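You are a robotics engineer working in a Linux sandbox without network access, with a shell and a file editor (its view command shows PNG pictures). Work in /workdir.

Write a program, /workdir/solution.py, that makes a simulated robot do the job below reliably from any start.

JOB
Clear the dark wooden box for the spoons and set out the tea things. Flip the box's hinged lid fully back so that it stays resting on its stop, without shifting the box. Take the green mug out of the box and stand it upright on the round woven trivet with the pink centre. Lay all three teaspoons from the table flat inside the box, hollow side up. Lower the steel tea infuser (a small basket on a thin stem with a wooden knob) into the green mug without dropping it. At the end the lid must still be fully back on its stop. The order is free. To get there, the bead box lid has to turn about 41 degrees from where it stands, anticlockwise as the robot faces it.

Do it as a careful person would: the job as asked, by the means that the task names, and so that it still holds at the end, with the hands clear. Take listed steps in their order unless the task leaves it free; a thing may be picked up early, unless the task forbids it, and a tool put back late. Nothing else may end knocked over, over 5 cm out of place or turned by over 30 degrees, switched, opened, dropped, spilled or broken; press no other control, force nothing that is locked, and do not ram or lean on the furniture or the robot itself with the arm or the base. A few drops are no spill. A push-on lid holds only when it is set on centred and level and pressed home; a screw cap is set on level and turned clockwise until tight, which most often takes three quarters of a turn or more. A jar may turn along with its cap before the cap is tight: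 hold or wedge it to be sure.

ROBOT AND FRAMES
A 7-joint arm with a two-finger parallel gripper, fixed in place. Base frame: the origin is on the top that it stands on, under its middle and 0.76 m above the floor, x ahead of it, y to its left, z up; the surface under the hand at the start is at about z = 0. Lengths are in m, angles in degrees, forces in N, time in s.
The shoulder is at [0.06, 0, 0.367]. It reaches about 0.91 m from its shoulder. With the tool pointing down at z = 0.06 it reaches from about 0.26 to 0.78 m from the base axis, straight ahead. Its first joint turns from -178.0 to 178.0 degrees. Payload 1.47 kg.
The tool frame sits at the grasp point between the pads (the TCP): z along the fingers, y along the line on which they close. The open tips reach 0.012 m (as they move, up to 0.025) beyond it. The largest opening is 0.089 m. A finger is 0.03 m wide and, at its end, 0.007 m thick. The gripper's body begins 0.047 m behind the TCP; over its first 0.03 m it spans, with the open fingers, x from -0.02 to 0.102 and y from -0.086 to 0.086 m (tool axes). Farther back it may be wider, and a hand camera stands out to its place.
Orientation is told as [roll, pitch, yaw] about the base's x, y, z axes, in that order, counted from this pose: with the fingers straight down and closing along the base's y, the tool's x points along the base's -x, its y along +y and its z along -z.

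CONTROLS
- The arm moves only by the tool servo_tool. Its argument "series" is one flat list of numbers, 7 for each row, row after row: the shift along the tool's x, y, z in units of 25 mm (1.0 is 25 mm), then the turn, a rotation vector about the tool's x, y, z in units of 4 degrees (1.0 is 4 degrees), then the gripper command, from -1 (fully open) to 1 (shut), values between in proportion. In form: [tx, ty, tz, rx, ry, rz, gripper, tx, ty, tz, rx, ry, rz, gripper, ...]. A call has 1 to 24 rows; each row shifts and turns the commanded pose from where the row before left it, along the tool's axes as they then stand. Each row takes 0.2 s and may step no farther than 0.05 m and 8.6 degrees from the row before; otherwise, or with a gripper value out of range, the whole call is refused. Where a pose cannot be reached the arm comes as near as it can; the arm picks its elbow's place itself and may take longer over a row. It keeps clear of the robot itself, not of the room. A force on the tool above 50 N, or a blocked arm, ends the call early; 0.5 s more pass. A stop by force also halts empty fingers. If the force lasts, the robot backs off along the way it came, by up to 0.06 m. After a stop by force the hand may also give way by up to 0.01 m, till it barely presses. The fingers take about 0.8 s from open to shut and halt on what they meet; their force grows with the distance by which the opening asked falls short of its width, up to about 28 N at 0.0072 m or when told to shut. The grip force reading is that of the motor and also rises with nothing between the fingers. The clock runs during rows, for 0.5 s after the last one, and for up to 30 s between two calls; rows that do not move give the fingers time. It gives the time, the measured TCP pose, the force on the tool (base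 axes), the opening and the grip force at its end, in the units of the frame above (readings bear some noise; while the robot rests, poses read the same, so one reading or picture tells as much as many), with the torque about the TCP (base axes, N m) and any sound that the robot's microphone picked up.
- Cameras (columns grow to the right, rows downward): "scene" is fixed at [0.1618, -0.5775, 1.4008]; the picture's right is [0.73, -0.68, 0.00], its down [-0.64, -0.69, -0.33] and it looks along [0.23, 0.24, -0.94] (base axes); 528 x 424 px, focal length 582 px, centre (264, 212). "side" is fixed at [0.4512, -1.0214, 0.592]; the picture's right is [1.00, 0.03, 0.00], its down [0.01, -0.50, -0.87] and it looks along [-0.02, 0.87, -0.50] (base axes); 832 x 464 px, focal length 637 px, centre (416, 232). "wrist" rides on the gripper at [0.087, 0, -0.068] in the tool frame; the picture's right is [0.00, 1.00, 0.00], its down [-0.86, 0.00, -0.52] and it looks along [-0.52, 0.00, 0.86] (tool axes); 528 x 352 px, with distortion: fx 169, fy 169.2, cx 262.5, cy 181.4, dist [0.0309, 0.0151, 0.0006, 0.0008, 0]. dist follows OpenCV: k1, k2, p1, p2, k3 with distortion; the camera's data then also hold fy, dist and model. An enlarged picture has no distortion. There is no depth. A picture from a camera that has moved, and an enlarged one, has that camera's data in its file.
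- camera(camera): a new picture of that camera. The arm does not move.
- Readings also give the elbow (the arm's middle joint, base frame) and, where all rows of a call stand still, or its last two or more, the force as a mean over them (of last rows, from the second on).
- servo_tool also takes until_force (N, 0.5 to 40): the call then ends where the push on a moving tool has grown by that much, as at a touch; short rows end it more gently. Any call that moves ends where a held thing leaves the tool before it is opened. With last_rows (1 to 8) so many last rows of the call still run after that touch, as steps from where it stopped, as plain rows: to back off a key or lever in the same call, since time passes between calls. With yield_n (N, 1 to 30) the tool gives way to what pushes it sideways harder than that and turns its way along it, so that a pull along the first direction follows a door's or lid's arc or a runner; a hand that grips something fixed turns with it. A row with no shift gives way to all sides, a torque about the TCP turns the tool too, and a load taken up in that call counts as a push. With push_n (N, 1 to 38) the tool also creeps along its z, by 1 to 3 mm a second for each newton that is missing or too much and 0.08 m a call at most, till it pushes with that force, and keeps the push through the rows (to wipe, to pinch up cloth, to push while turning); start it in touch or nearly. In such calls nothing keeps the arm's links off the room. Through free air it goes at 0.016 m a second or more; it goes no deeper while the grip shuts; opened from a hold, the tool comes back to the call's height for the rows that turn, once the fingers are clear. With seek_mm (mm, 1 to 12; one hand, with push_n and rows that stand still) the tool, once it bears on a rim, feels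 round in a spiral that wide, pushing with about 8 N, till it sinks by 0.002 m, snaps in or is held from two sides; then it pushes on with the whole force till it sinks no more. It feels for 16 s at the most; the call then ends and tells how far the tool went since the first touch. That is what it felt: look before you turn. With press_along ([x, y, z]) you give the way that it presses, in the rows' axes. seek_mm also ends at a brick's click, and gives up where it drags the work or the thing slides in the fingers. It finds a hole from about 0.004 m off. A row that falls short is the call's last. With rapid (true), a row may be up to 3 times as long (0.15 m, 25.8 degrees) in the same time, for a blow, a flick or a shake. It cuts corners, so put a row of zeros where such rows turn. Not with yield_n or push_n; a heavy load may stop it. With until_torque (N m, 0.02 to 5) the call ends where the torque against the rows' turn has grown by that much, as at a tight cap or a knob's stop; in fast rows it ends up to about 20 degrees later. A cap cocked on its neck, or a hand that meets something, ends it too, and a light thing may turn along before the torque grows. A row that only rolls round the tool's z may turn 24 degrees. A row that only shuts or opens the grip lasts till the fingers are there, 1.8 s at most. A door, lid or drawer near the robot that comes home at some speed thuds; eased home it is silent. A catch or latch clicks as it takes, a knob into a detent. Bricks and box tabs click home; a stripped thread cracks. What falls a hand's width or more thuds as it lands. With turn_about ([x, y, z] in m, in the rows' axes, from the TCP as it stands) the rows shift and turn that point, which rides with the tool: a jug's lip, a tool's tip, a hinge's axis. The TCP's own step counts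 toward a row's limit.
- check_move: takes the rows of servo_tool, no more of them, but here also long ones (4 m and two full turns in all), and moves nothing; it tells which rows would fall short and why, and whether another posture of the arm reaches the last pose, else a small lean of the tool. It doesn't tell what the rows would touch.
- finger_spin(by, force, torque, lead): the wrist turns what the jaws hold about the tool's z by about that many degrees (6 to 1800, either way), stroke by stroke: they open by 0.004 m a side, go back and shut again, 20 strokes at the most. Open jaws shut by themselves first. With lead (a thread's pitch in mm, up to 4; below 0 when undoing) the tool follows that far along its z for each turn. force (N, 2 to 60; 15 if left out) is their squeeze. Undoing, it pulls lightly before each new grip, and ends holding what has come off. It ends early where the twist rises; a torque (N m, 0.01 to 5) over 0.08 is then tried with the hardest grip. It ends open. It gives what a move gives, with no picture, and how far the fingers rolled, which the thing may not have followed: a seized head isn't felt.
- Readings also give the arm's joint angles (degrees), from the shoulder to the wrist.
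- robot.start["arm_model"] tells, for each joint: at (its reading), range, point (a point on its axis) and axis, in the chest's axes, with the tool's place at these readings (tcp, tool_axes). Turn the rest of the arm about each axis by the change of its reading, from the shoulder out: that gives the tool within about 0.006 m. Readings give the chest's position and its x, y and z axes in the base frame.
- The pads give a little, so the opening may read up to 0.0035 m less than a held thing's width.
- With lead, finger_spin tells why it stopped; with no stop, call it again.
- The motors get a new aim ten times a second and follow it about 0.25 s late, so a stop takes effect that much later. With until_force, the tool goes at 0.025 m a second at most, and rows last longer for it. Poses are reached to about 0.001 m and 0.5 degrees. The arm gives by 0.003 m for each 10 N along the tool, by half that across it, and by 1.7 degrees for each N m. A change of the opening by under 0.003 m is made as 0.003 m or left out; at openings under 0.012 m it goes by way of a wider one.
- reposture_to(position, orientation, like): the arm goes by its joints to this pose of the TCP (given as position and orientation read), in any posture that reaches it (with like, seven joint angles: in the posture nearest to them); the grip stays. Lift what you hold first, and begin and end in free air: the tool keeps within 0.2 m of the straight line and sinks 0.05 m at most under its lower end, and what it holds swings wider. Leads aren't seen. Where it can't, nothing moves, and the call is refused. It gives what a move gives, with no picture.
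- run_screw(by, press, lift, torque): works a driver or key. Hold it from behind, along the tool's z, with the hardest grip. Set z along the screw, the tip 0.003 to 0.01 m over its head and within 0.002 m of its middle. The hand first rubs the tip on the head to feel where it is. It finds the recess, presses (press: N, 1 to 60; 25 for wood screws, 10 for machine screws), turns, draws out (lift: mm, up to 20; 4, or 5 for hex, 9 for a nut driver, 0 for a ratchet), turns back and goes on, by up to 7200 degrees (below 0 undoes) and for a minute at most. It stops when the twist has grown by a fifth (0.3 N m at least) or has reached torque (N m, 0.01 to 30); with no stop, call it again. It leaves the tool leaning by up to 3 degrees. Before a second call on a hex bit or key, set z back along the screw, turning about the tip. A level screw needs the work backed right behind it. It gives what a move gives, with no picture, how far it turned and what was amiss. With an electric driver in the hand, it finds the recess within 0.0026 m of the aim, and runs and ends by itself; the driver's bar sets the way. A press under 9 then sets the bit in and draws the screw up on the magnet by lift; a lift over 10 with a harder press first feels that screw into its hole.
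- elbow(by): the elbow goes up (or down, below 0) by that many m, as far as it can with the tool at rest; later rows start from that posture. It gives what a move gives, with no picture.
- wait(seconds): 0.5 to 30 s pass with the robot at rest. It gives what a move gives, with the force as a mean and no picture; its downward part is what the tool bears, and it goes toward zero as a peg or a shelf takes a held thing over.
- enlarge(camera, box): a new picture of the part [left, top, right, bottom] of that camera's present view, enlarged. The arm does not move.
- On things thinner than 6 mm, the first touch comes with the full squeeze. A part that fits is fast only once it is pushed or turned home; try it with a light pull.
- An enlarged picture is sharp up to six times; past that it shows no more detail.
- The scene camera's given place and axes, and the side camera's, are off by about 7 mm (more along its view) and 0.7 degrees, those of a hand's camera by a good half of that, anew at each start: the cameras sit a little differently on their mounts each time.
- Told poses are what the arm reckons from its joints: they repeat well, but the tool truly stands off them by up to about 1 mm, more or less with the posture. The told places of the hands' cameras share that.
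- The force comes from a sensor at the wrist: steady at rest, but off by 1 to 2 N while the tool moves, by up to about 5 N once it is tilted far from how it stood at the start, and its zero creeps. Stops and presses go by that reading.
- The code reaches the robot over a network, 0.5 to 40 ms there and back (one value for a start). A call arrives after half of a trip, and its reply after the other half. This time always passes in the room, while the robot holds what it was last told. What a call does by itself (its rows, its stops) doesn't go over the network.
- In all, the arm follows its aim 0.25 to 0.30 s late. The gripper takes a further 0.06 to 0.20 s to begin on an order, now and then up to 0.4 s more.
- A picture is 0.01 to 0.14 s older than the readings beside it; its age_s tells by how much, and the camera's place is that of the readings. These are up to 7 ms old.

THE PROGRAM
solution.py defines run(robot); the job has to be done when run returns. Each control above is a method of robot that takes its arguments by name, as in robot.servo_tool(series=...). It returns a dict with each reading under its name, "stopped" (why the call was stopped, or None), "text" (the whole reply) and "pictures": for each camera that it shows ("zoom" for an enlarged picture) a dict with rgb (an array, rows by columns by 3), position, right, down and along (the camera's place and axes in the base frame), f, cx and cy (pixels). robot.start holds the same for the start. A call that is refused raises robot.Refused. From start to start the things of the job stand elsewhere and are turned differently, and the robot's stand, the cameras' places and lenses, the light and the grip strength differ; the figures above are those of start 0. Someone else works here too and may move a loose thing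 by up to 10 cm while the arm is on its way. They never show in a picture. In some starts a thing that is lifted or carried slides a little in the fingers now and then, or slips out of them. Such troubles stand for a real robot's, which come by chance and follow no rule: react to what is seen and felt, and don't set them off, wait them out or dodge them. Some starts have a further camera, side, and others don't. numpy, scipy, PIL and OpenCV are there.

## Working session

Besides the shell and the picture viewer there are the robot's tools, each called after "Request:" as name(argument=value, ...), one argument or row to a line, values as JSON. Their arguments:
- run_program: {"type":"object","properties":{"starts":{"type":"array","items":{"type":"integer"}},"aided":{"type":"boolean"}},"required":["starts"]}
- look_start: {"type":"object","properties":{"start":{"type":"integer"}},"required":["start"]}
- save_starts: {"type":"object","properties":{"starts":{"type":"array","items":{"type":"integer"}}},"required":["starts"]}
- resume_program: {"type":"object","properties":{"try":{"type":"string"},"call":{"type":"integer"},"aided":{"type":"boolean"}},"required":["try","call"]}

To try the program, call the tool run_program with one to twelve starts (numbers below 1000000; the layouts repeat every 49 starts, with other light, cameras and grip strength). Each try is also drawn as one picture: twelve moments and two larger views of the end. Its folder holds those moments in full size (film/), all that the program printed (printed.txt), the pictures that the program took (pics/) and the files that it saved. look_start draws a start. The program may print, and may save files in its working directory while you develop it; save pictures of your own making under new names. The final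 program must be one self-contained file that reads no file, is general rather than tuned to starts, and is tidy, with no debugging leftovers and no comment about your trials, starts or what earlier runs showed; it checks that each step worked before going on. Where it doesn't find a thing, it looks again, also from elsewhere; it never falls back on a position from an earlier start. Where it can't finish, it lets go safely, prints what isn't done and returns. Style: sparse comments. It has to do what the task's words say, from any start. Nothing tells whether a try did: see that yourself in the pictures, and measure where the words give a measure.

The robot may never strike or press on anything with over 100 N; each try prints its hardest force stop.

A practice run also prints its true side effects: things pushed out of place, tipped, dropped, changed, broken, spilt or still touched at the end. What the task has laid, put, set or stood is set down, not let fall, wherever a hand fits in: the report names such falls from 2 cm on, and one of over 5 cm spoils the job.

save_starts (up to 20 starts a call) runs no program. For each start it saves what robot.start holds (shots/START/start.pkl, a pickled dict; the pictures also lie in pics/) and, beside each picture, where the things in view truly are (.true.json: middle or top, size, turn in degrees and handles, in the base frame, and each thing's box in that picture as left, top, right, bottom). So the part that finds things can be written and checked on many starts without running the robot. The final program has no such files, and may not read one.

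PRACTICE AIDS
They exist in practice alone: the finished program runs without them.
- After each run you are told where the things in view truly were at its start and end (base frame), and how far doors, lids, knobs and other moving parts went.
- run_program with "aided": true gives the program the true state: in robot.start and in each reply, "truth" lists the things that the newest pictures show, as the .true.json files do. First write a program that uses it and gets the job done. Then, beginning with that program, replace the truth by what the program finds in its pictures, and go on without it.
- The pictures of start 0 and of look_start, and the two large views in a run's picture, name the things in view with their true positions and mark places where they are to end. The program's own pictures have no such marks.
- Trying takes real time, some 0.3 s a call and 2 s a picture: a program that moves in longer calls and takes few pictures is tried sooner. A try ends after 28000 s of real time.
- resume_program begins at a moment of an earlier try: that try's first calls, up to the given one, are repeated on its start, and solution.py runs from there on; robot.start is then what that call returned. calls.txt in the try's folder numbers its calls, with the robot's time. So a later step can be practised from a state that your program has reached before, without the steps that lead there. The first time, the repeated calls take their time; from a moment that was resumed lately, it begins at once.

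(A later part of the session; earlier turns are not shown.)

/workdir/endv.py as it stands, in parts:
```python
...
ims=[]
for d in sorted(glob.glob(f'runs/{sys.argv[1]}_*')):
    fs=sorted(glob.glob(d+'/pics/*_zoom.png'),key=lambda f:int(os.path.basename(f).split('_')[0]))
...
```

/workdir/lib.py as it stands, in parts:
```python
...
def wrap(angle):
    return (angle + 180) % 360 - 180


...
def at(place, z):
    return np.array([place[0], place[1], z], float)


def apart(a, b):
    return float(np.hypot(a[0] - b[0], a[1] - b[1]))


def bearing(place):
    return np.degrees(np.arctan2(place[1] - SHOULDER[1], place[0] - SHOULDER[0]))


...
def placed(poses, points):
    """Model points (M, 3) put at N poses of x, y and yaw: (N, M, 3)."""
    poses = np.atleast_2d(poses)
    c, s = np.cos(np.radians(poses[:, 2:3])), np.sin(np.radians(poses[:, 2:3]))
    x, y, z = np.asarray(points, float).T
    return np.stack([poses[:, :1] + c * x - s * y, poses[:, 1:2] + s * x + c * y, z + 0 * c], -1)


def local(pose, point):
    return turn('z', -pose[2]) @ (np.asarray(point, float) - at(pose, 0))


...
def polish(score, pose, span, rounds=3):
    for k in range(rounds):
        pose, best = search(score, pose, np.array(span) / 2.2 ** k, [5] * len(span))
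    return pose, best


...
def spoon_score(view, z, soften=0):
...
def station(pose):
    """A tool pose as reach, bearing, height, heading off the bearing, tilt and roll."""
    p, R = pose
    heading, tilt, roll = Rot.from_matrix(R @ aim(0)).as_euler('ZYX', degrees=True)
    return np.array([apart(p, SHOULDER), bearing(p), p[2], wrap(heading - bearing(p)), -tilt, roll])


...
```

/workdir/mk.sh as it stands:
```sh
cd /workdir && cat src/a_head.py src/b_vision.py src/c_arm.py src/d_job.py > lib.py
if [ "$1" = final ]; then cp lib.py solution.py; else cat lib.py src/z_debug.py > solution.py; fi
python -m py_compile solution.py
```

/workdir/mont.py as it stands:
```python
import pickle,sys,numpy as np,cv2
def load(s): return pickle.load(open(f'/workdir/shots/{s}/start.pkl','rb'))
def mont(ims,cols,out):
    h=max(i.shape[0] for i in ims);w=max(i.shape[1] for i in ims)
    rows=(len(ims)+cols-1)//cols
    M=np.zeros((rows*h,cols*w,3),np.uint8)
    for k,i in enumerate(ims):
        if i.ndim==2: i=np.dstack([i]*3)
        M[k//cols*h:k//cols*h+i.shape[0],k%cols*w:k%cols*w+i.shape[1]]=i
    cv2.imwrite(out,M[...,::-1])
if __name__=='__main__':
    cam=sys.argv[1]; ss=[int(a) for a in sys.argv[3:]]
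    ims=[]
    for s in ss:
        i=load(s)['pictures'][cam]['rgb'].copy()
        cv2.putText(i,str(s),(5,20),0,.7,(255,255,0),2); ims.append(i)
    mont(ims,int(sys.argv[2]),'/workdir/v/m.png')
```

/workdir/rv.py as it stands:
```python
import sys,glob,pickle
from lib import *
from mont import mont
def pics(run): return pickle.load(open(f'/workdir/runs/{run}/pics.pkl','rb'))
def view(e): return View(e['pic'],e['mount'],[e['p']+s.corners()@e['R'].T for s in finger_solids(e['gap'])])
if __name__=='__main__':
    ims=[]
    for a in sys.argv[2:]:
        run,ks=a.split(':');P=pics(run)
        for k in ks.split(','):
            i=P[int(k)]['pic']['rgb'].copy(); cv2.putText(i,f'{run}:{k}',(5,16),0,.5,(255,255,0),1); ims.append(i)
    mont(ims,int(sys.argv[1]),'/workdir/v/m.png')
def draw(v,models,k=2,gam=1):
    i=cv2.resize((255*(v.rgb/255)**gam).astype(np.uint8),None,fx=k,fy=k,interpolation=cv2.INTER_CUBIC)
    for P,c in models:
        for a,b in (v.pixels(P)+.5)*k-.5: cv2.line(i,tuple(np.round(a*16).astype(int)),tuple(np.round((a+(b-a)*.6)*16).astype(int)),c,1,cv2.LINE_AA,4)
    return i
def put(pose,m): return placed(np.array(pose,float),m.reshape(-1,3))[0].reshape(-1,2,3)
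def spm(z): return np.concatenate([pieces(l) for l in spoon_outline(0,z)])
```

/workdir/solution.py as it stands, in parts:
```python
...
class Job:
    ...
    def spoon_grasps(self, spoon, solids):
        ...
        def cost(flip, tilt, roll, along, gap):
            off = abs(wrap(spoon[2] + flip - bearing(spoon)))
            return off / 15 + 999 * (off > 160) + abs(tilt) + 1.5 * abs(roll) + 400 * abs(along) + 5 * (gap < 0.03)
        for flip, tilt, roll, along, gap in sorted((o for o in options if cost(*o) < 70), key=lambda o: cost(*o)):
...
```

Request:
run_program(
  starts=[250,278,290,259,286,266],
  aided=true,
)

```text
start 250: the program ran to its end; ended at 342 s after 229 calls; force stops 0; side effects: none; picture: runs/032_start250/film.png
truly, at the start (base frame, m): bead box lid middle [0.7, 0.105, 0.124], turned to 58.6 degrees (shut 0.0, open 100.0); mug middle [0.698, 0.075, 0.054], turned 0.0 degrees; round weaving middle [0.437, 0.336, 0.021], turned 0.0 degrees; teaspoon middle [0.374, 0.06, 0.007], turned -143.0 degrees; teaspoon middle [0.423, -0.089, 0.007], turned 21.0 degrees; teaspoon middle [0.572, 0.186, 0.007], turned 5.0 degrees; filled tea infuser middle [0.758, 0.295, 0.07], turned -101.0 degrees
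truly, at the end (base frame, m): bead box lid middle [0.7, 0.159, 0.132], turned to 100.0 degrees (shut 0.0, open 100.0); mug middle [0.455, 0.341, 0.07], turned 1.0 degrees; round weaving middle [0.437, 0.336, 0.019], turned 0.0 degrees; teaspoon middle [0.681, 0.086, 0.013], turned 180.0 degrees; bead box top [0.7, 0.07, 0.006], turned 0.0 degrees; teaspoon middle [0.681, 0.061, 0.013], turned 1.0 degrees; teaspoon middle [0.724, 0.036, 0.013], turned 0.0 degrees; filled tea infuser middle [0.434, 0.341, 0.099], turned -142.0 degrees; bead box middle [0.7, 0.07, 0.028], turned 0.0 degrees; count key middle [0.81, 0.189, 0.02], slid to -0.0 (shut 0.0, open 0.003); row counter middle [0.81, 0.205, 0.01], turned 0.0 degrees; red clear key middle [0.825, 0.223, 0.02], slid to -0.0 (shut 0.0, open 0.003); ten-centimetre embroidery hoop middle [0.545, 0.312, 0.005], turned 159.0 degrees; ten-centimetre embroidery hoop outer ring middle [0.546, 0.316, 0.005], turned 159.0 degrees; smallest embroidery hoop middle [0.648, 0.344, 0.014], turned 100.0 degrees; smallest embroidery hoop outer ring middle [0.652, 0.345, 0.014], turned 100.0 degrees
truly, parts that move: bead box lid turns from 0 (shut) to 100 (open) degrees: 58.6 at the start, 58.6 to 100 on the way, 100 at the end; tea bag tag turns from -35 (shut) to 35 (open) degrees: 1.2 at the start, 0.1 to 1.2 on the way, 0.1 at the end; smallest embroidery hoop screw turns from 0 (shut) to 360 (open) degrees: 0 at the start, 0 to 0 on the way, 0 at the end; ten-centimetre embroidery hoop screw turns from 0 (shut) to 360 (open) degrees: 0 at the start, 0 to 0 on the way, 0 at the end; count key slides from 0 (shut) to 3 (open) mm: -0 at the start, -0 to -0 on the way, -0 at the end; red clear key slides from 0 (shut) to 3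 (open) mm: -0 at the start, -0 to -0 on the way, -0 at the end
All done.
clock 342.5 real 1799 cpu 28

start 278: the program ran to its end; ended at 387 s after 251 calls; force stops 0; side effects: none; picture: runs/032_start278/film.png
truly, at the start (base frame, m): bead box lid middle [0.7, 0.105, 0.124], turned to 58.6 degrees (shut 0.0, open 100.0); mug middle [0.698, 0.075, 0.054], turned 0.0 degrees; round weaving middle [0.437, 0.336, 0.021], turned 0.0 degrees; teaspoon middle [0.403, 0.109, 0.007], turned -123.0 degrees; bead box top [0.7, 0.07, 0.006], turned 0.0 degrees; teaspoon middle [0.393, -0.072, 0.007], turned 134.0 degrees; teaspoon middle [0.59, 0.174, 0.007], turned 6.0 degrees; filled tea infuser middle [0.699, 0.209, 0.07], turned -91.0 degrees
truly, at the end (base frame, m): bead box lid middle [0.7, 0.159, 0.132], turned to 100.0 degrees (shut 0.0, open 100.0); mug middle [0.457, 0.34, 0.07], turned 0.0 degrees; round weaving middle [0.437, 0.337, 0.019], turned 0.0 degrees; teaspoon middle [0.677, 0.088, 0.013], turned -180.0 degrees; bead box top [0.7, 0.07, 0.006], turned 0.0 degrees; teaspoon middle [0.726, 0.063, 0.013], turned 180.0 degrees; teaspoon middle [0.678, 0.037, 0.013], turned -179.0 degrees; filled tea infuser middle [0.44, 0.343, 0.099], turned -67.0 degrees; bead box middle [0.7, 0.07, 0.028], turned 0.0 degrees; count key middle [0.81, 0.189, 0.02], slid to -0.0 (shut 0.0, open 0.003); row counter middle [0.81, 0.205, 0.01], turned 0.0 degrees; ten-centimetre embroidery hoop middle [0.545, 0.312, 0.005], turned 159.0 degrees; ten-centimetre embroidery hoop outer ring middle [0.546, 0.316, 0.005], turned 159.0 degrees; smallest embroidery hoop middle [0.648, 0.344, 0.014], turned 100.0 degrees; smallest embroidery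 hoop outer ring middle [0.652, 0.345, 0.014], turned 100.0 degrees; plain bamboo ring middle [0.646, 0.346, 0.005], turned 0.0 degrees
truly, parts that move: bead box lid turns from 0 (shut) to 100 (open) degrees: 58.6 at the start, 58.6 to 100 on the way, 100 at the end; tea bag tag turns from -35 (shut) to 35 (open) degrees: 1.2 at the start, 0 to 1.2 on the way, 0 at the end; count key slides from 0 (shut) to 3 (open) mm: -0 at the start, -0 to -0 on the way, -0 at the end; smallest embroidery hoop screw turns from 0 (shut) to 360 (open) degrees: 0 at the start, 0 to 0 on the way, 0 at the end; ten-centimetre embroidery hoop screw turns from 0 (shut) to 360 (open) degrees: 0 at the start, 0 to 0 on the way, 0 at the end; red clear key slides from 0 (shut) to 3 (open) mm: -0 at the start, -0 to -0 on the way, -0 at the end
All done.
clock 386.8 real 2050 cpu 33

start 290: the program ran to its end; ended at 278 s after 190 calls; force stops 0; side effects: none; picture: runs/032_start290/film.png
truly, at the start (base frame, m): bead box lid middle [0.7, 0.105, 0.124], turned to 58.6 degrees (shut 0.0, open 100.0); mug middle [0.698, 0.075, 0.054], turned 0.0 degrees; round weaving middle [0.437, 0.336, 0.021], turned 0.0 degrees; teaspoon middle [0.47, -0.078, 0.007], turned -21.0 degrees; bead box top [0.7, 0.07, 0.006], turned 0.0 degrees; teaspoon middle [0.231, 0.114, 0.007], turned -19.0 degrees; teaspoon middle [0.452, 0.175, 0.007], turned 29.0 degrees; filled tea infuser middle [0.692, 0.25, 0.07], turned 69.0 degrees; tea bag tag middle [0.302, 0.418, 0.063], turned to 1.2 degrees (shut -35.0, open 35.0); cream mug middle [0.332, 0.444, 0.061], turned 0.0 degrees; coral yarn ball middle [0.558, 0.422, 0.056], turned 0.0 degrees; amber jar candle middle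 [0.471, 0.484, 0.044], turned -11.0 degrees; fringed mug rug middle [0.354, 0.431, 0.005], turned 41.0 degrees; short speckled yarn middle [0.323, 0.284, 0.005]; long speckled yarn middle [0.311, 0.286, 0.006]; charcoal yarn middle [0.309, 0.277, 0.004]
truly, at the end (base frame, m): bead box lid middle [0.7, 0.159, 0.132], turned to 100.0 degrees (shut 0.0, open 100.0); mug middle [0.457, 0.34, 0.07], turned 1.0 degrees; round weaving middle [0.437, 0.336, 0.019], turned 0.0 degrees; teaspoon middle [0.721, 0.037, 0.013], turned 1.0 degrees; bead box top [0.7, 0.07, 0.006], turned 0.0 degrees; teaspoon middle [0.679, 0.062, 0.013], turned 0.0 degrees; teaspoon middle [0.723, 0.087, 0.013], turned -1.0 degrees; filled tea infuser middle [0.437, 0.341, 0.1], turned 89.0 degrees; bead box middle [0.7, 0.07, 0.028], turned 0.0 degrees; count key middle [0.81, 0.189, 0.02], slid to -0.0 (shut 0.0, open 0.003); row counter middle [0.81, 0.205, 0.01], turned 0.0 degrees; red clear key middle [0.825, 0.223, 0.02], slid to -0.0 (shut 0.0, open 0.003); ten-centimetre embroidery hoop middle [0.545, 0.312, 0.005], turned 159.0 degrees; ten-centimetre embroidery hoop outer ring middle [0.546, 0.316, 0.005], turned 159.0 degrees; smallest embroidery hoop middle [0.648, 0.344, 0.014], turned 100.0 degrees; smallest embroidery hoop outer ring middle [0.652, 0.345, 0.014], turned 100.0 degrees
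truly, parts that move: bead box lid turns from 0 (shut) to 100 (open) degrees: 58.6 at the start, 58.6 to 100 on the way, 100 at the end; tea bag tag turns from -35 (shut) to 35 (open) degrees: 1.2 at the start, -0.7 to 1.2 on the way, -0.6 at the end; count key slides from 0 (shut) to 3 (open) mm: -0 at the start, -0 to -0 on the way, -0 at the end; smallest embroidery hoop screw turns from 0 (shut) to 360 (open) degrees: 0 at the start, 0 to 0 on the way, 0 at the end; ten-centimetre embroidery hoop screw turns from 0 (shut) to 360 (open) degrees: 0 at the start, 0 to 0 on the way, 0 at the end; red clear key slides from 0 (shut) to 3 (open) mm: -0 at the start, -0 to -0 on the way, -0 at the end
All done.
clock 278.3 real 603 cpu 25

start 259: the program ran to its end; ended at 366 s after 253 calls; force stops 0; side effects: none; picture: runs/032_start259/film.png
truly, at the start (base frame, m): bead box lid middle [0.569, -0.421, 0.124], turned to 58.6 degrees (shut 0.0, open 100.0); mug middle [0.547, -0.44, 0.054], turned -45.0 degrees; round weaving middle [0.547, -0.071, 0.021], turned -45.0 degrees; teaspoon middle [0.449, -0.546, 0.007], turned 127.0 degrees; teaspoon middle [0.193, -0.131, 0.007], turned -21.0 degrees; teaspoon middle [0.284, -0.194, 0.007], turned 53.0 degrees; filled tea infuser middle [0.826, -0.244, 0.07], turned -94.0 degrees
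truly, at the end (base frame, m): bead box lid middle [0.608, -0.382, 0.132], turned to 100.0 degrees (shut 0.0, open 100.0); mug middle [0.566, -0.076, 0.07], turned -45.0 degrees; round weaving middle [0.547, -0.071, 0.019], turned -45.0 degrees; teaspoon middle [0.535, -0.482, 0.013], turned -45.0 degrees; bead box top [0.545, -0.445, 0.006], turned -45.0 degrees; teaspoon middle [0.524, -0.435, 0.013], turned -46.0 degrees; teaspoon middle [0.543, -0.417, 0.013], turned 135.0 degrees; filled tea infuser middle [0.55, -0.065, 0.099], turned -143.0 degrees; bead box middle [0.545, -0.445, 0.028], turned -45.0 degrees; count key middle [0.707, -0.439, 0.02], slid to -0.0 (shut 0.0, open 0.003); row counter middle [0.718, -0.428, 0.01], turned -45.0 degrees; ten-centimetre embroidery hoop middle [0.606, -0.165, 0.005], turned 114.0 degrees; ten-centimetre embroidery hoop outer ring middle [0.61, -0.163, 0.005], turned 114.0 degrees; smallest embroidery hoop middle [0.702, -0.214, 0.014], turned 55.0 degrees; smallest embroidery hoop outer ring middle [0.705, -0.217, 0.014], turned 55.0 degrees; plain bamboo ring middle [0.702, -0.211, 0.005], turned -45.0 degrees
truly, parts that move: bead box lid turns from 0 (shut) to 100 (open) degrees: 58.6 at the start, 58.6 to 100 on the way, 100 at the end; warmer power key slides from 0 (shut) to 2 (open) mm: -0 at the start, -0 to -0 on the way, -0 at the end; tea bag tag turns from -35 (shut) to 35 (open) degrees: 1.2 at the start, 1.1 to 1.2 on the way, 1.1 at the end; smallest embroidery hoop screw turns from 0 (shut) to 360 (open) degrees: 0 at the start, 0 to 0 on the way, 0 at the end; ten-centimetre embroidery hoop screw turns from 0 (shut) to 360 (open) degrees: 0 at the start, 0 to 0 on the way, 0 at the end; pattern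 book cover turns from 0 (shut) to 175 (open) degrees: -0 at the start, -0 to -0 on the way, -0 at the end; small spray bottle trigger turns from 0 (shut) to 20 (open) degrees: -0 at the start, -0 to -0 on the way, -0 at the end; count key slides from 0 (shut) to 3 (open) mm: -0 at the start, -0 to -0 on the way, -0 at the end
lay spoon 1 in the box: the spoon does not lie between the fingers
All done.
clock 365.6 real 806 cpu 29

start 286: the program ran to its end; ended at 351 s after 229 calls; force stops 0; side effects: none; picture: runs/032_start286/film.png
truly, at the start (base frame, m): bead box lid middle [0.7, 0.105, 0.124], turned to 58.6 degrees (shut 0.0, open 100.0); mug middle [0.698, 0.075, 0.054], turned 0.0 degrees; round weaving middle [0.437, 0.336, 0.021], turned 0.0 degrees; teaspoon middle [0.52, -0.074, 0.007], turned 22.0 degrees; bead box top [0.7, 0.07, 0.006], turned 0.0 degrees; teaspoon middle [0.227, 0.002, 0.007], turned -133.0 degrees; teaspoon middle [0.563, 0.185, 0.007], turned -3.0 degrees; filled tea infuser middle [0.748, 0.302, 0.07], turned -137.0 degrees; thick speckled yarn middle [0.304, 0.26, 0.007]
truly, at the end (base frame, m): bead box lid middle [0.7, 0.159, 0.132], turned to 100.0 degrees (shut 0.0, open 100.0); mug middle [0.456, 0.344, 0.07], turned 1.0 degrees; round weaving middle [0.438, 0.337, 0.019], turned -1.0 degrees; teaspoon middle [0.724, 0.089, 0.013], turned 0.0 degrees; bead box top [0.7, 0.07, 0.006], turned 0.0 degrees; teaspoon middle [0.683, 0.062, 0.013], turned -180.0 degrees; teaspoon middle [0.724, 0.036, 0.013], turned -1.0 degrees; filled tea infuser middle [0.436, 0.345, 0.099], turned -178.0 degrees; bead box middle [0.7, 0.07, 0.028], turned 0.0 degrees; count key middle [0.81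, 0.189, 0.02], slid to -0.0 (shut 0.0, open 0.003); row counter middle [0.81, 0.205, 0.01], turned 0.0 degrees; red clear key middle [0.825, 0.223, 0.02], slid to -0.0 (shut 0.0, open 0.003); ten-centimetre embroidery hoop middle [0.545, 0.311, 0.005], turned 159.0 degrees; ten-centimetre embroidery hoop outer ring middle [0.547, 0.316, 0.005], turned 159.0 degrees; smallest embroidery hoop middle [0.648, 0.344, 0.014], turned 100.0 degrees; smallest embroidery hoop outer ring middle [0.652, 0.345, 0.014], turned 100.0 degrees
truly, parts that move: bead box lid turns from 0 (shut) to 100 (open) degrees: 58.6 at the start, 58.6 to 100 on the way, 100 at the end; tea bag tag turns from -35 (shut) to 35 (open) degrees: 1.2 at the start, -1 to 1.2 on the way, -0.1 at the end; smallest embroidery hoop screw turns from 0 (shut) to 360 (open) degrees: 0 at the start, 0 to 0 on the way, 0 at the end; ten-centimetre embroidery hoop screw turns from 0 (shut) to 360 (open) degrees: 0 at the start, 0 to 0 on the way, 0 at the end; count key slides from 0 (shut) to 3 (open) mm: -0 at the start, -0 to -0 on the way, -0 at the end; red clear key slides from 0 (shut) to 3 (open) mm: -0 at the start, -0 to -0 on the way, -0 at the end
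All done.
clock 351.3 real 1787 cpu 28

start 266: the program ran to its end; ended at 350 s after 230 calls; force stops 0; side effects: none; picture: runs/032_start266/film.png
truly, at the start (base frame, m): bead box lid middle [0.65, 0.105, 0.124], turned to 58.6 degrees (shut 0.0, open 100.0); mug middle [0.648, 0.075, 0.054], turned 0.0 degrees; round weaving middle [0.387, 0.336, 0.021], turned 0.0 degrees; teaspoon middle [0.333, 0.07, 0.007], turned 26.0 degrees; bead box top [0.65, 0.07, 0.006], turned 0.0 degrees; teaspoon middle [0.294, -0.07, 0.007], turned 118.0 degrees; teaspoon middle [0.599, 0.173, 0.007], turned -176.0 degrees; filled tea infuser middle [0.807, 0.317, 0.07], turned -139.0 degrees; bead box middle [0.65, 0.07, 0.028], turned 0.0 degrees; ten-centimetre embroidery hoop middle [0.495, 0.312, 0.005], turned 159.0 degrees; ten-centimetre embroidery hoop outer ring middle [0.496, 0.316, 0.005], turned 159.0 degrees; tapestry needle middle [0.263, 0.215, 0.001], turned -90.0 degrees; thick speckled yarn middle [0.254, 0.26, 0.007]; short speckled yarn middle [0.273, 0.284, 0.005]; smallest embroidery hoop middle [0.598, 0.344, 0.014], turned 100.0 degrees; slate yarn middle [0.259, 0.271, 0.003]
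truly, at the end (base frame, m): bead box lid middle [0.65, 0.159, 0.132], turned to 100.0 degrees (shut 0.0, open 100.0); mug middle [0.406, 0.343, 0.07], turned 1.0 degrees; round weaving middle [0.387, 0.336, 0.019], turned 0.0 degrees; teaspoon middle [0.672, 0.063, 0.013], turned 0.0 degrees; bead box top [0.65, 0.07, 0.006], turned 0.0 degrees; teaspoon middle [0.632, 0.086, 0.013], turned -180.0 degrees; teaspoon middle [0.628, 0.037, 0.013], turned -180.0 degrees; filled tea infuser middle [0.385, 0.344, 0.099], turned -176.0 degrees; bead box middle [0.65, 0.07, 0.028], turned 0.0 degrees; count key middle [0.76, 0.189, 0.02], slid to -0.0 (shut 0.0, open 0.003); row counter middle [0.76, 0.205, 0.01], turned 0.0 degrees; red clear key middle [0.775, 0.223, 0.02], slid to -0.0 (shut 0.0, open 0.003); ten-centimetre embroidery hoop middle [0.495, 0.312, 0.005], turned 159.0 degrees; ten-centimetre embroidery hoop outer ring middle [0.496, 0.316, 0.005], turned 159.0 degrees; smallest embroidery hoop middle [0.598, 0.344, 0.014], turned 100.0 degrees; smallest embroidery hoop outer ring middle [0.602, 0.345, 0.014], turned 100.0 degrees
truly, parts that move: bead box lid turns from 0 (shut) to 100 (open) degrees: 58.6 at the start, 58.6 to 100 on the way, 100 at the end; tea bag tag turns from -35 (shut) to 35 (open) degrees: 1.2 at the start, 0.2 to 1.2 on the way, 0.2 at the end; count key slides from 0 (shut) to 3 (open) mm: -0 at the start, -0 to -0 on the way, -0 at the end; red clear key slides from 0 (shut) to 3 (open) mm: -0 at the start, -0 to -0 on the way, -0 at the end; smallest embroidery hoop screw turns from 0 (shut) to 360 (open) degrees: 0 at the start, 0 to 0 on the way, 0 at the end; ten-centimetre embroidery hoop screw turns from 0 (shut) to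 360 (open) degrees: 0 at the start, 0 to 0 on the way, 0 at the end
All done.
clock 350.4 real 787 cpu 30
```

```bash
cd /workdir && cat > t30.py <<'E'
import glob,sys
from rv import *
ims=[]
for d in sorted(glob.glob(f'runs/{sys.argv[1]}_*')):
    run=d[5:];P=pics(run)
    for k,e in enumerate(P):
        if e['p'][2]<0.045 and 0.015<e['gap']<0.035:
            v=view(e); sc=spoon_score(v,0.0)
            T=[np.r_[q['centre'][:2],q['yaw']] for q in e['truth'] if q['name']=='teaspoon']
            if not T: print(run,k,'no truth'); continue
            t=min(T,key=lambda t:apart(t,e['p']))
            out=[]
            for dx in (0,0.008,-0.008,0.015,-0.015,0.025,-0.025,0.045,-0.045):
                s=at(placed(t,[[dx,0,0]])[0,0],t[2]); now,fit=polish(sc,s,(0.005,0.005,4)); out.append(round(fit,2))
            print(run,k,'gap',round(e['gap'],3),'loc',local(t,e['p']).round(3),'st',station((e['p'],e['R']))[3:].round(),'flip',round(wrap(t[2]-station((e['p'],e['R']))[3]-bearing(e['p']))),out)
            i=draw(v,[(put(t,spm(0)),(0,255,0))],1); cv2.putText(i,f'{run}:{k}',(5,16),0,.5,(255,255,0),1); ims.append(i)
mont(ims[:20],4,'/workdir/v/m.png')
E
python t30.py 032; grep -n -B12 -A6 '!!' runs/032_start259/log.txt | cut -c1-220
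```

```text
032_start250 14 gap 0.03 loc [-0.01   0.003  0.03 ] st [-16.   0.  -8.] flip 0 [0.62, 0.62, 0.64, 0.43, 0.5, 0.25, 0.37, 0.22, 0.31]
032_start250 27 gap 0.03 loc [-0.002  0.     0.027] st [46.  0.  0.] flip 0 [0.93, 0.94, 0.93, 0.6, 0.71, 0.25, 0.27, 0.2, 0.11]
032_start250 32 gap 0.03 loc [0.004 0.001 0.027] st [27. -0.  0.] flip 180 [0.97, 0.96, 0.87, 0.89, 0.32, 0.37, 0.11, 0.16, 0.06]
032_start250 37 gap 0.03 loc [-0.003 -0.001  0.027] st [36. -0. -0.] flip -1 [0.98, 0.93, 0.98, 0.49, 0.56, 0.24, 0.4, 0.17, 0.04]
032_start259 22 gap 0.03 loc [0.077 0.033 0.027] st [ 2. -0. -0.] flip -179 [0.33, 0.34, 0.34, 0.27, 0.23, 0.26, 0.16, 0.31, 0.07]
032_start259 25 gap 0.03 loc [0.005 0.003 0.032] st [-1. 10.  8.] flip -178 [0.68, 0.67, 0.69, 0.63, 0.38, 0.34, 0.17, 0.21, 0.17]
032_start259 30 gap 0.03 loc [ 0.003 -0.001  0.027] st [-85.   0.  -0.] flip 0 [0.67, 0.67, 0.68, 0.55, 0.43, 0.1, 0.23, 0.26, 0.11]
032_start259 35 gap 0.03 loc [ 0.    -0.     0.027] st [-85.  -0.  -0.] flip 179 [0.69, 0.69, 0.68, 0.7, 0.46, 0.3, 0.23, 0.1, 0.23]
032_start259 40 gap 0.03 loc [0.002 0.001 0.029] st [ 23. -10.   0.] flip 0 [0.84, 0.82, 0.84, 0.55, 0.72, 0.27, 0.19, 0.2, 0.12]
032_start266 14 gap 0.029 loc [-0.01  -0.007  0.033] st [ -8.  -0. -20.] flip 174 [0.58, 0.57, 0.52, 0.56, 0.29, 0.44, 0.16, 0.26, 0.09]
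032_start266 27 gap 0.03 loc [ 0.001 -0.     0.027] st [-57.   0.  -0.] flip 180 [0.91, 0.9, 0.81, 0.86, 0.46, 0.4, 0.13, 0.11, 0.16]
032_start266 32 gap 0.03 loc [ 0.003 -0.001  0.026] st [-45.  -0.   0.] flip 179 [0.87, 0.87, 0.87, 0.8, 0.43, 0.22, 0.07, 0.16, 0.14]
032_start266 37 gap 0.029 loc [-0.001 -0.     0.027] st [13. -0.  0.] flip -1 [0.86, 0.87, 0.85, 0.6, 0.54, 0.24, 0.29, 0.25, 0.22]
032_start278 17 gap 0.03 loc [-0.03   0.001  0.03 ] st [-17.  20.  -0.] flip 4 [0.7, 0.7, 0.56, 0.44, 0.56, 0.27, 0.4, 0.22, 0.29]
032_start278 30 gap 0.029 loc [0.    0.001 0.029] st [74. -0.  0.] flip -179 [0.83, 0.82, 0.56, 0.82, 0.22, 0.39, 0.05, 0.17, 0.06]
032_start278 35 gap 0.03 loc [-0.    -0.002  0.027] st [39.  0. -0.] flip -180 [0.93, 0.94, 0.8, 0.92, 0.37, 0.48, -0.0, 0.18, 0.05]
032_start278 40 gap 0.03 loc [ 0.004 -0.001  0.026] st [-35.   0.   0.] flip -180 [0.89, 0.9, 0.9, 0.87, 0.51, 0.51, 0.1, 0.15, 0.16]
032_start286 14 gap 0.03 loc [-0.007 -0.     0.027] st [154.   0.  -0.] flip -178 [0.63, 0.62, 0.57, 0.54, 0.37, 0.29, 0.21, 0.28, 0.14]
032_start286 27 gap 0.03 loc [-0.001  0.001  0.028] st [-87.   0.   0.] flip 1 [0.77, 0.79, 0.78, 0.58, 0.63, 0.17, 0.23, 0.16, 0.1]
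032_start286 32 gap 0.03 loc [ 0.    -0.001  0.027] st [32.  0.  0.] flip -1 [0.97, 0.97, 0.96, 0.57, 0.61, 0.25, 0.33, 0.2, 0.14]
032_start286 37 gap 0.03 loc [-0.     0.001  0.03 ] st [ 45. -10.  -0.] flip -179 [0.89, 0.89, 0.84, 0.89, 0.56, 0.54, 0.14, 0.2, 0.08]
032_start290 22 gap 0.03 loc [ 0.001 -0.002  0.026] st [-10.  -0.   0.] flip 0 [0.87, 0.85, 0.88, 0.57, 0.63, 0.14, 0.33, 0.19, 0.19]
032_start290 27 gap 0.03 loc [-0.    -0.     0.027] st [ 6. -0. -0.] flip -1 [0.87, 0.86, 0.85, 0.7, 0.58, 0.27, 0.27, 0.2, 0.16]
032_start290 32 gap 0.03 loc [-0.001  0.001  0.027] st [-54.   0.  -0.] flip 2 [0.78, 0.79, 0.77, 0.53, 0.52, 0.17, 0.4, 0.14, 0.2]
209- 117.3 #77   . servo_tool 1  [0.4208, -0.504, 0.2993] [0.0, 19.9, 125.4] F [0.1, -0.3, 0.1] [0.03, 0.04, 0.03] gap 0.0883 q [-67.7, 17.7, 14.6, 106.5, -7.4, 36.6, 5.2]    1.0s
210- 117.3 #78   look 20
211- 117.3 #78   = find_spoons [[[0.4495, -0.5458, 127.8099] 0.910] [[0.4955, -0.4494, -53.4917] 0.184] [[0.5572, -0.4902, -13.8264] 0.156]]
212- 117.3 #79   . check_move every row is in reach
213- 117.3 #79 > pick
214- 119.3 #80   . servo_tool 2  [0.4208, -0.504, 0.2995] [0.0, 19.9, 125.4] F [0.1, -0.3, 0.1] [0.03, 0.03, 0.03] gap 0.0301 q [-67.8, 17.7, 14.6, 106.5, -7.4, 36.6, 5.2]    2.1s
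215- 121.5 #81   . servo_tool 8  [0.4494, -0.5464, 0.1075] [-0.1, 0.2, 127.6] F [0.1, -0.1, -0.2] [0.0, 0.01, 0.0] gap 0.0301 q [-60.8, 55.7, 9.7, 70.4, -9.7, 54.5, 2.7]    2.9s
216- 121.5 #82   look 21
217- 125.2 #83   . servo_tool 15 4 [0.4498, -0.5467, 0.0321] [0.0, 0.3, 128.1] F [-0.1, -0.1, -0.1] [0.0, -0.02, 0.01] gap 0.0301 q [-60.9, 64.7, 10.0, 67.2, -11.9, 48.9, 3.1]    6.0s
218- 126.3 #84   . servo_tool 3 4 [0.4496, -0.5462, 0.0272] [0.3, -0.1, 127.6] F [0.2, -0.1, 0.0] [0.01, 0.03, 0.01] gap 0.0301 q [-60.5, 65.5, 9.6, 66.3, -11.9, 49.2, 3.7]    2.0s
219- 126.3 #85   T teaspoon (0.524, -0.585, 0.007) 129.0 18  [-0.004, 0.019]
220- 126.3 #85   look 22
221: 126.3 #85 !! the spoon does not lie between the fingers
222- 126.3 #85 > recover
223- 128.0 #86   . servo_tool 5  [0.4497, -0.5463, 0.0877] [0.3, -0.1, 127.7] F [0.2, -0.1, -0.2] [-0.01, 0.04, 0.01] gap 0.0301 q [-60.9, 58.1, 10.0, 69.4, -10.9, 53.4, 3.3]    2.7s
224- 128.0 #86 > move_spoon
225- 128.0 #87   . check_move every row is in reach
226- 130.4 #88   . servo_tool 9  [0.4436, -0.5372, 0.2999] [-0.1, -0.2, 127.7] F [0.1, -0.1, -0.3] [-0.01, 0.01, 0.01] gap 0.0301 q [-61.9, 42.2, 12.7, 61.7, -8.6, 77.1, 1.9]    4.1s
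227- 132.0 #89   . servo_tool 2  [0.4435, -0.5373, 0.2996] [-0.1, -0.2, 127.7] F [0.2, 0.0, -0.2] [-0.02, 0.03, 0.02] gap 0.0883 q [-61.9, 42.2, 12.7, 61.7, -8.6, 77.2, 1.9]    2.5s
```

View /workdir/v/m.png

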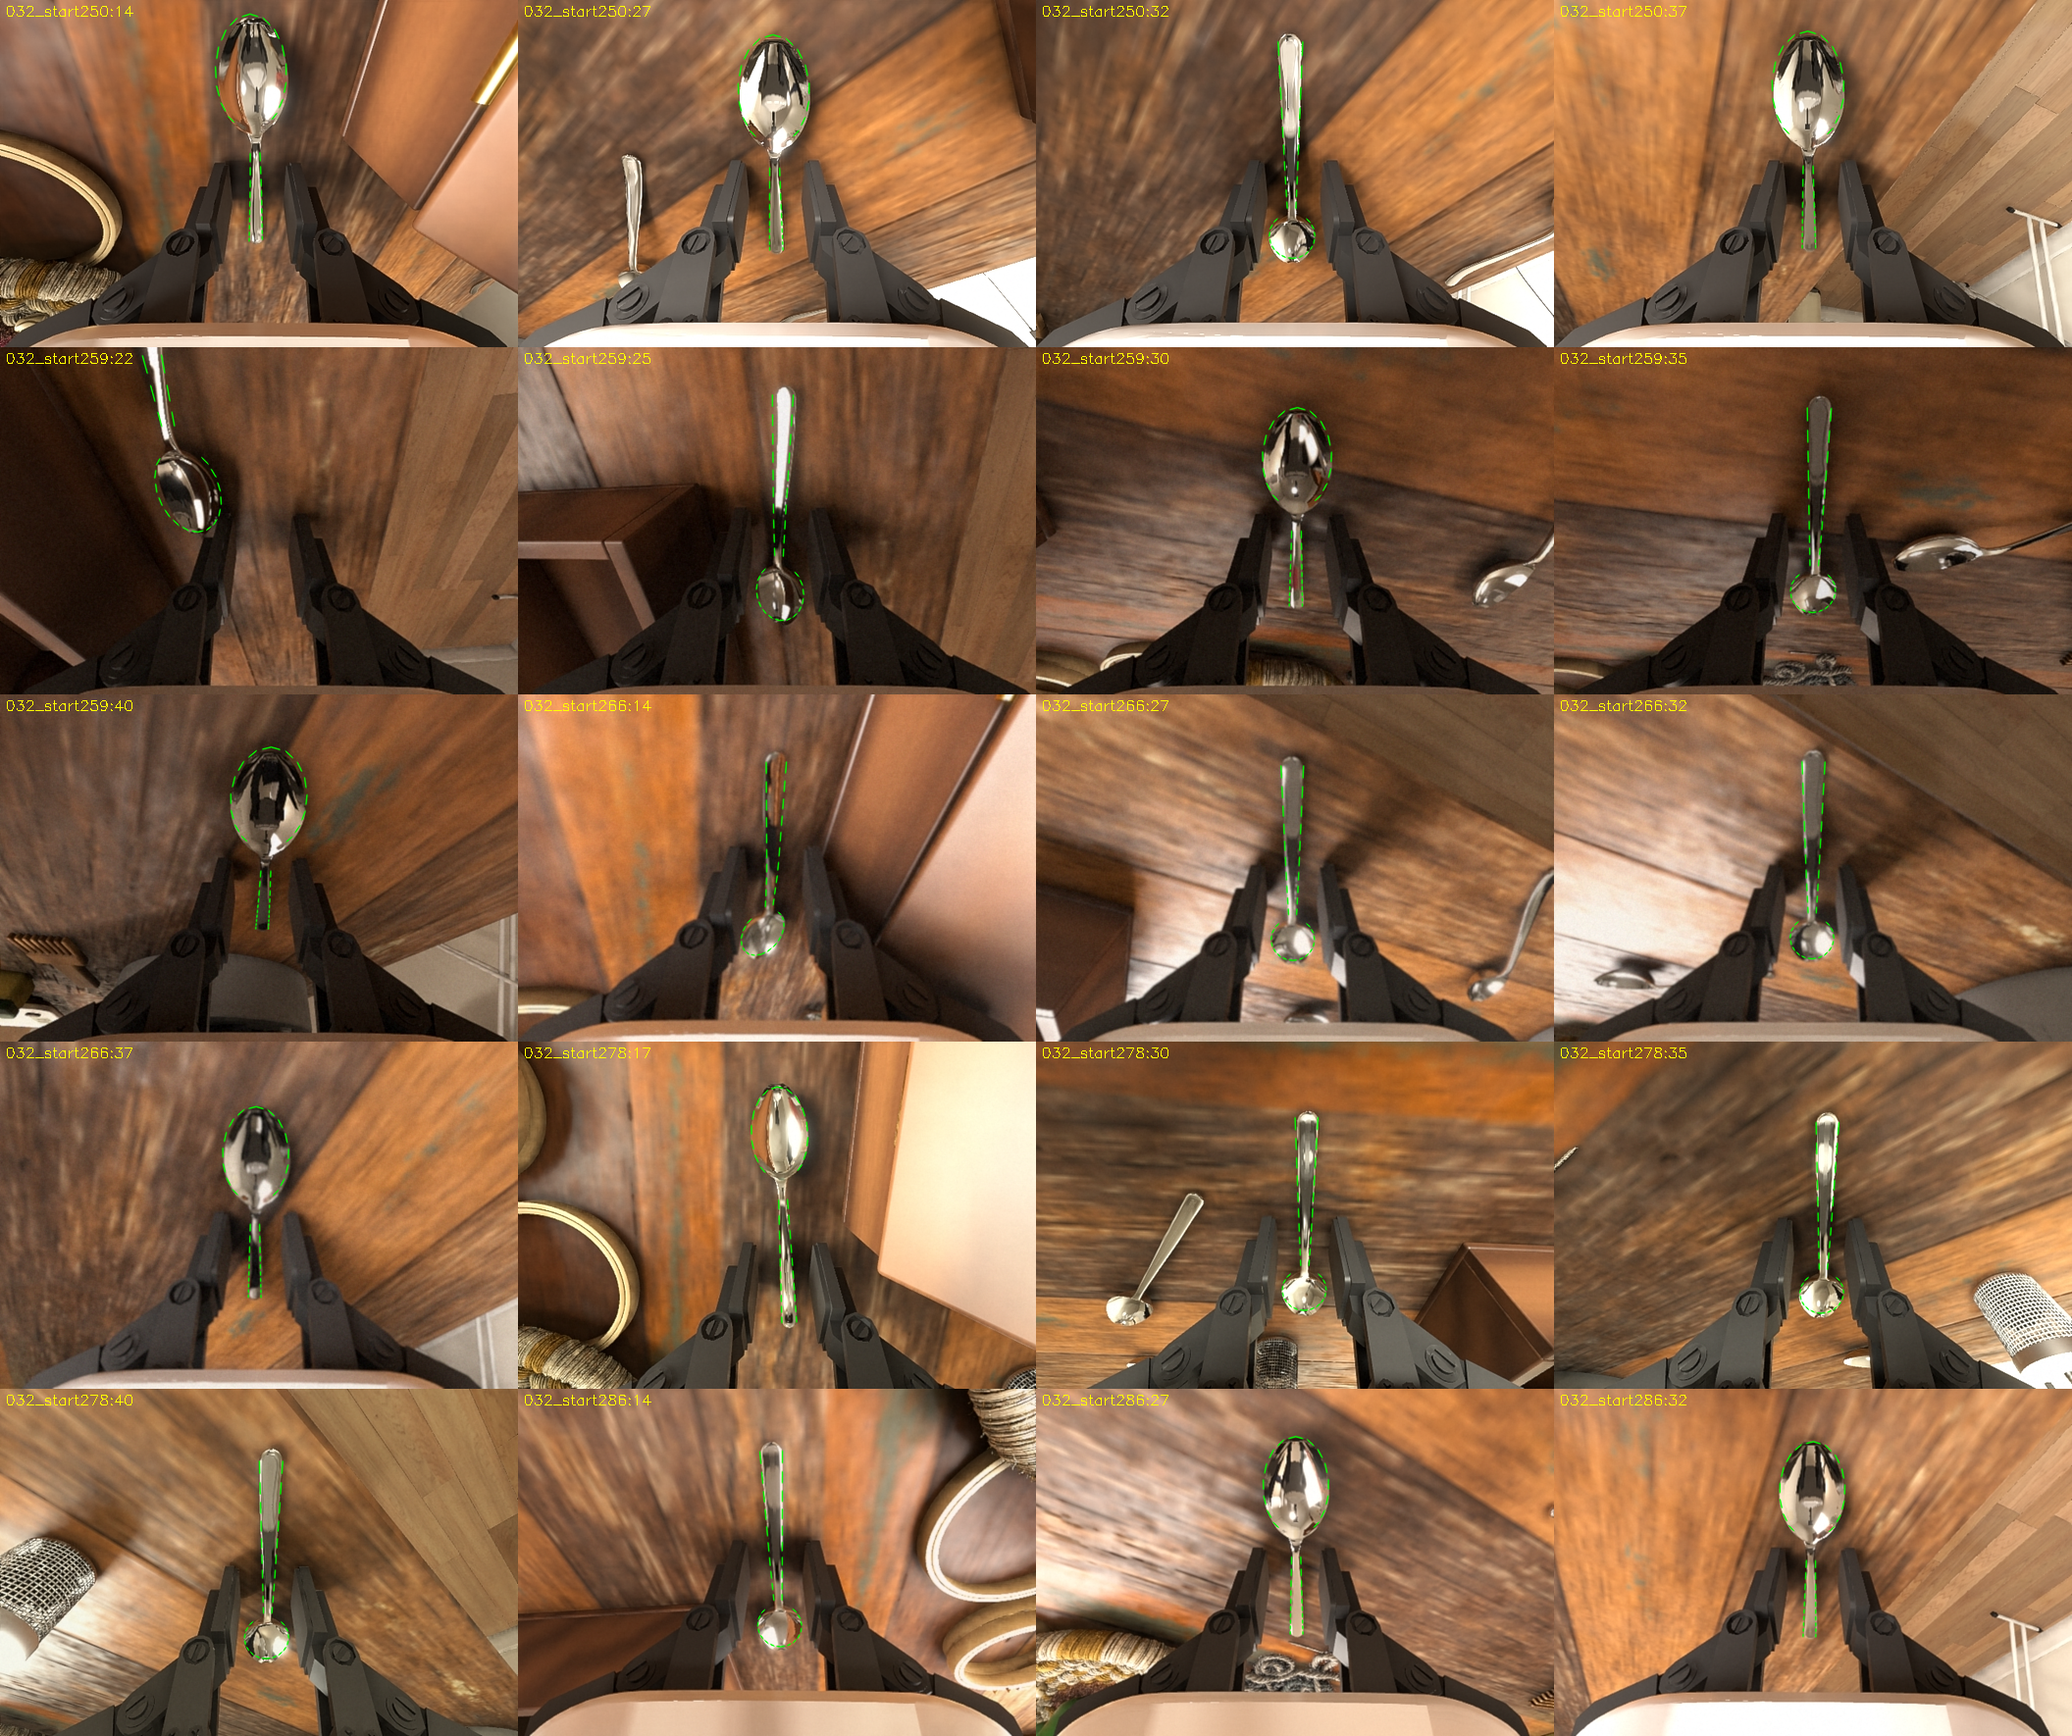

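```bash
cd /workdir && sh mk.sh && sed -i 's/+ 5 \* (gap < 0.03)/+ 5 * (gap > 0.02)/' solution.py && grep -n 'gap > 0.02' solution.py
```

```text
1182:            return off / 15 + 999 * (off > 160) + abs(tilt) + 1.5 * abs(roll) + 400 * abs(along) + 5 * (gap > 0.02)
```

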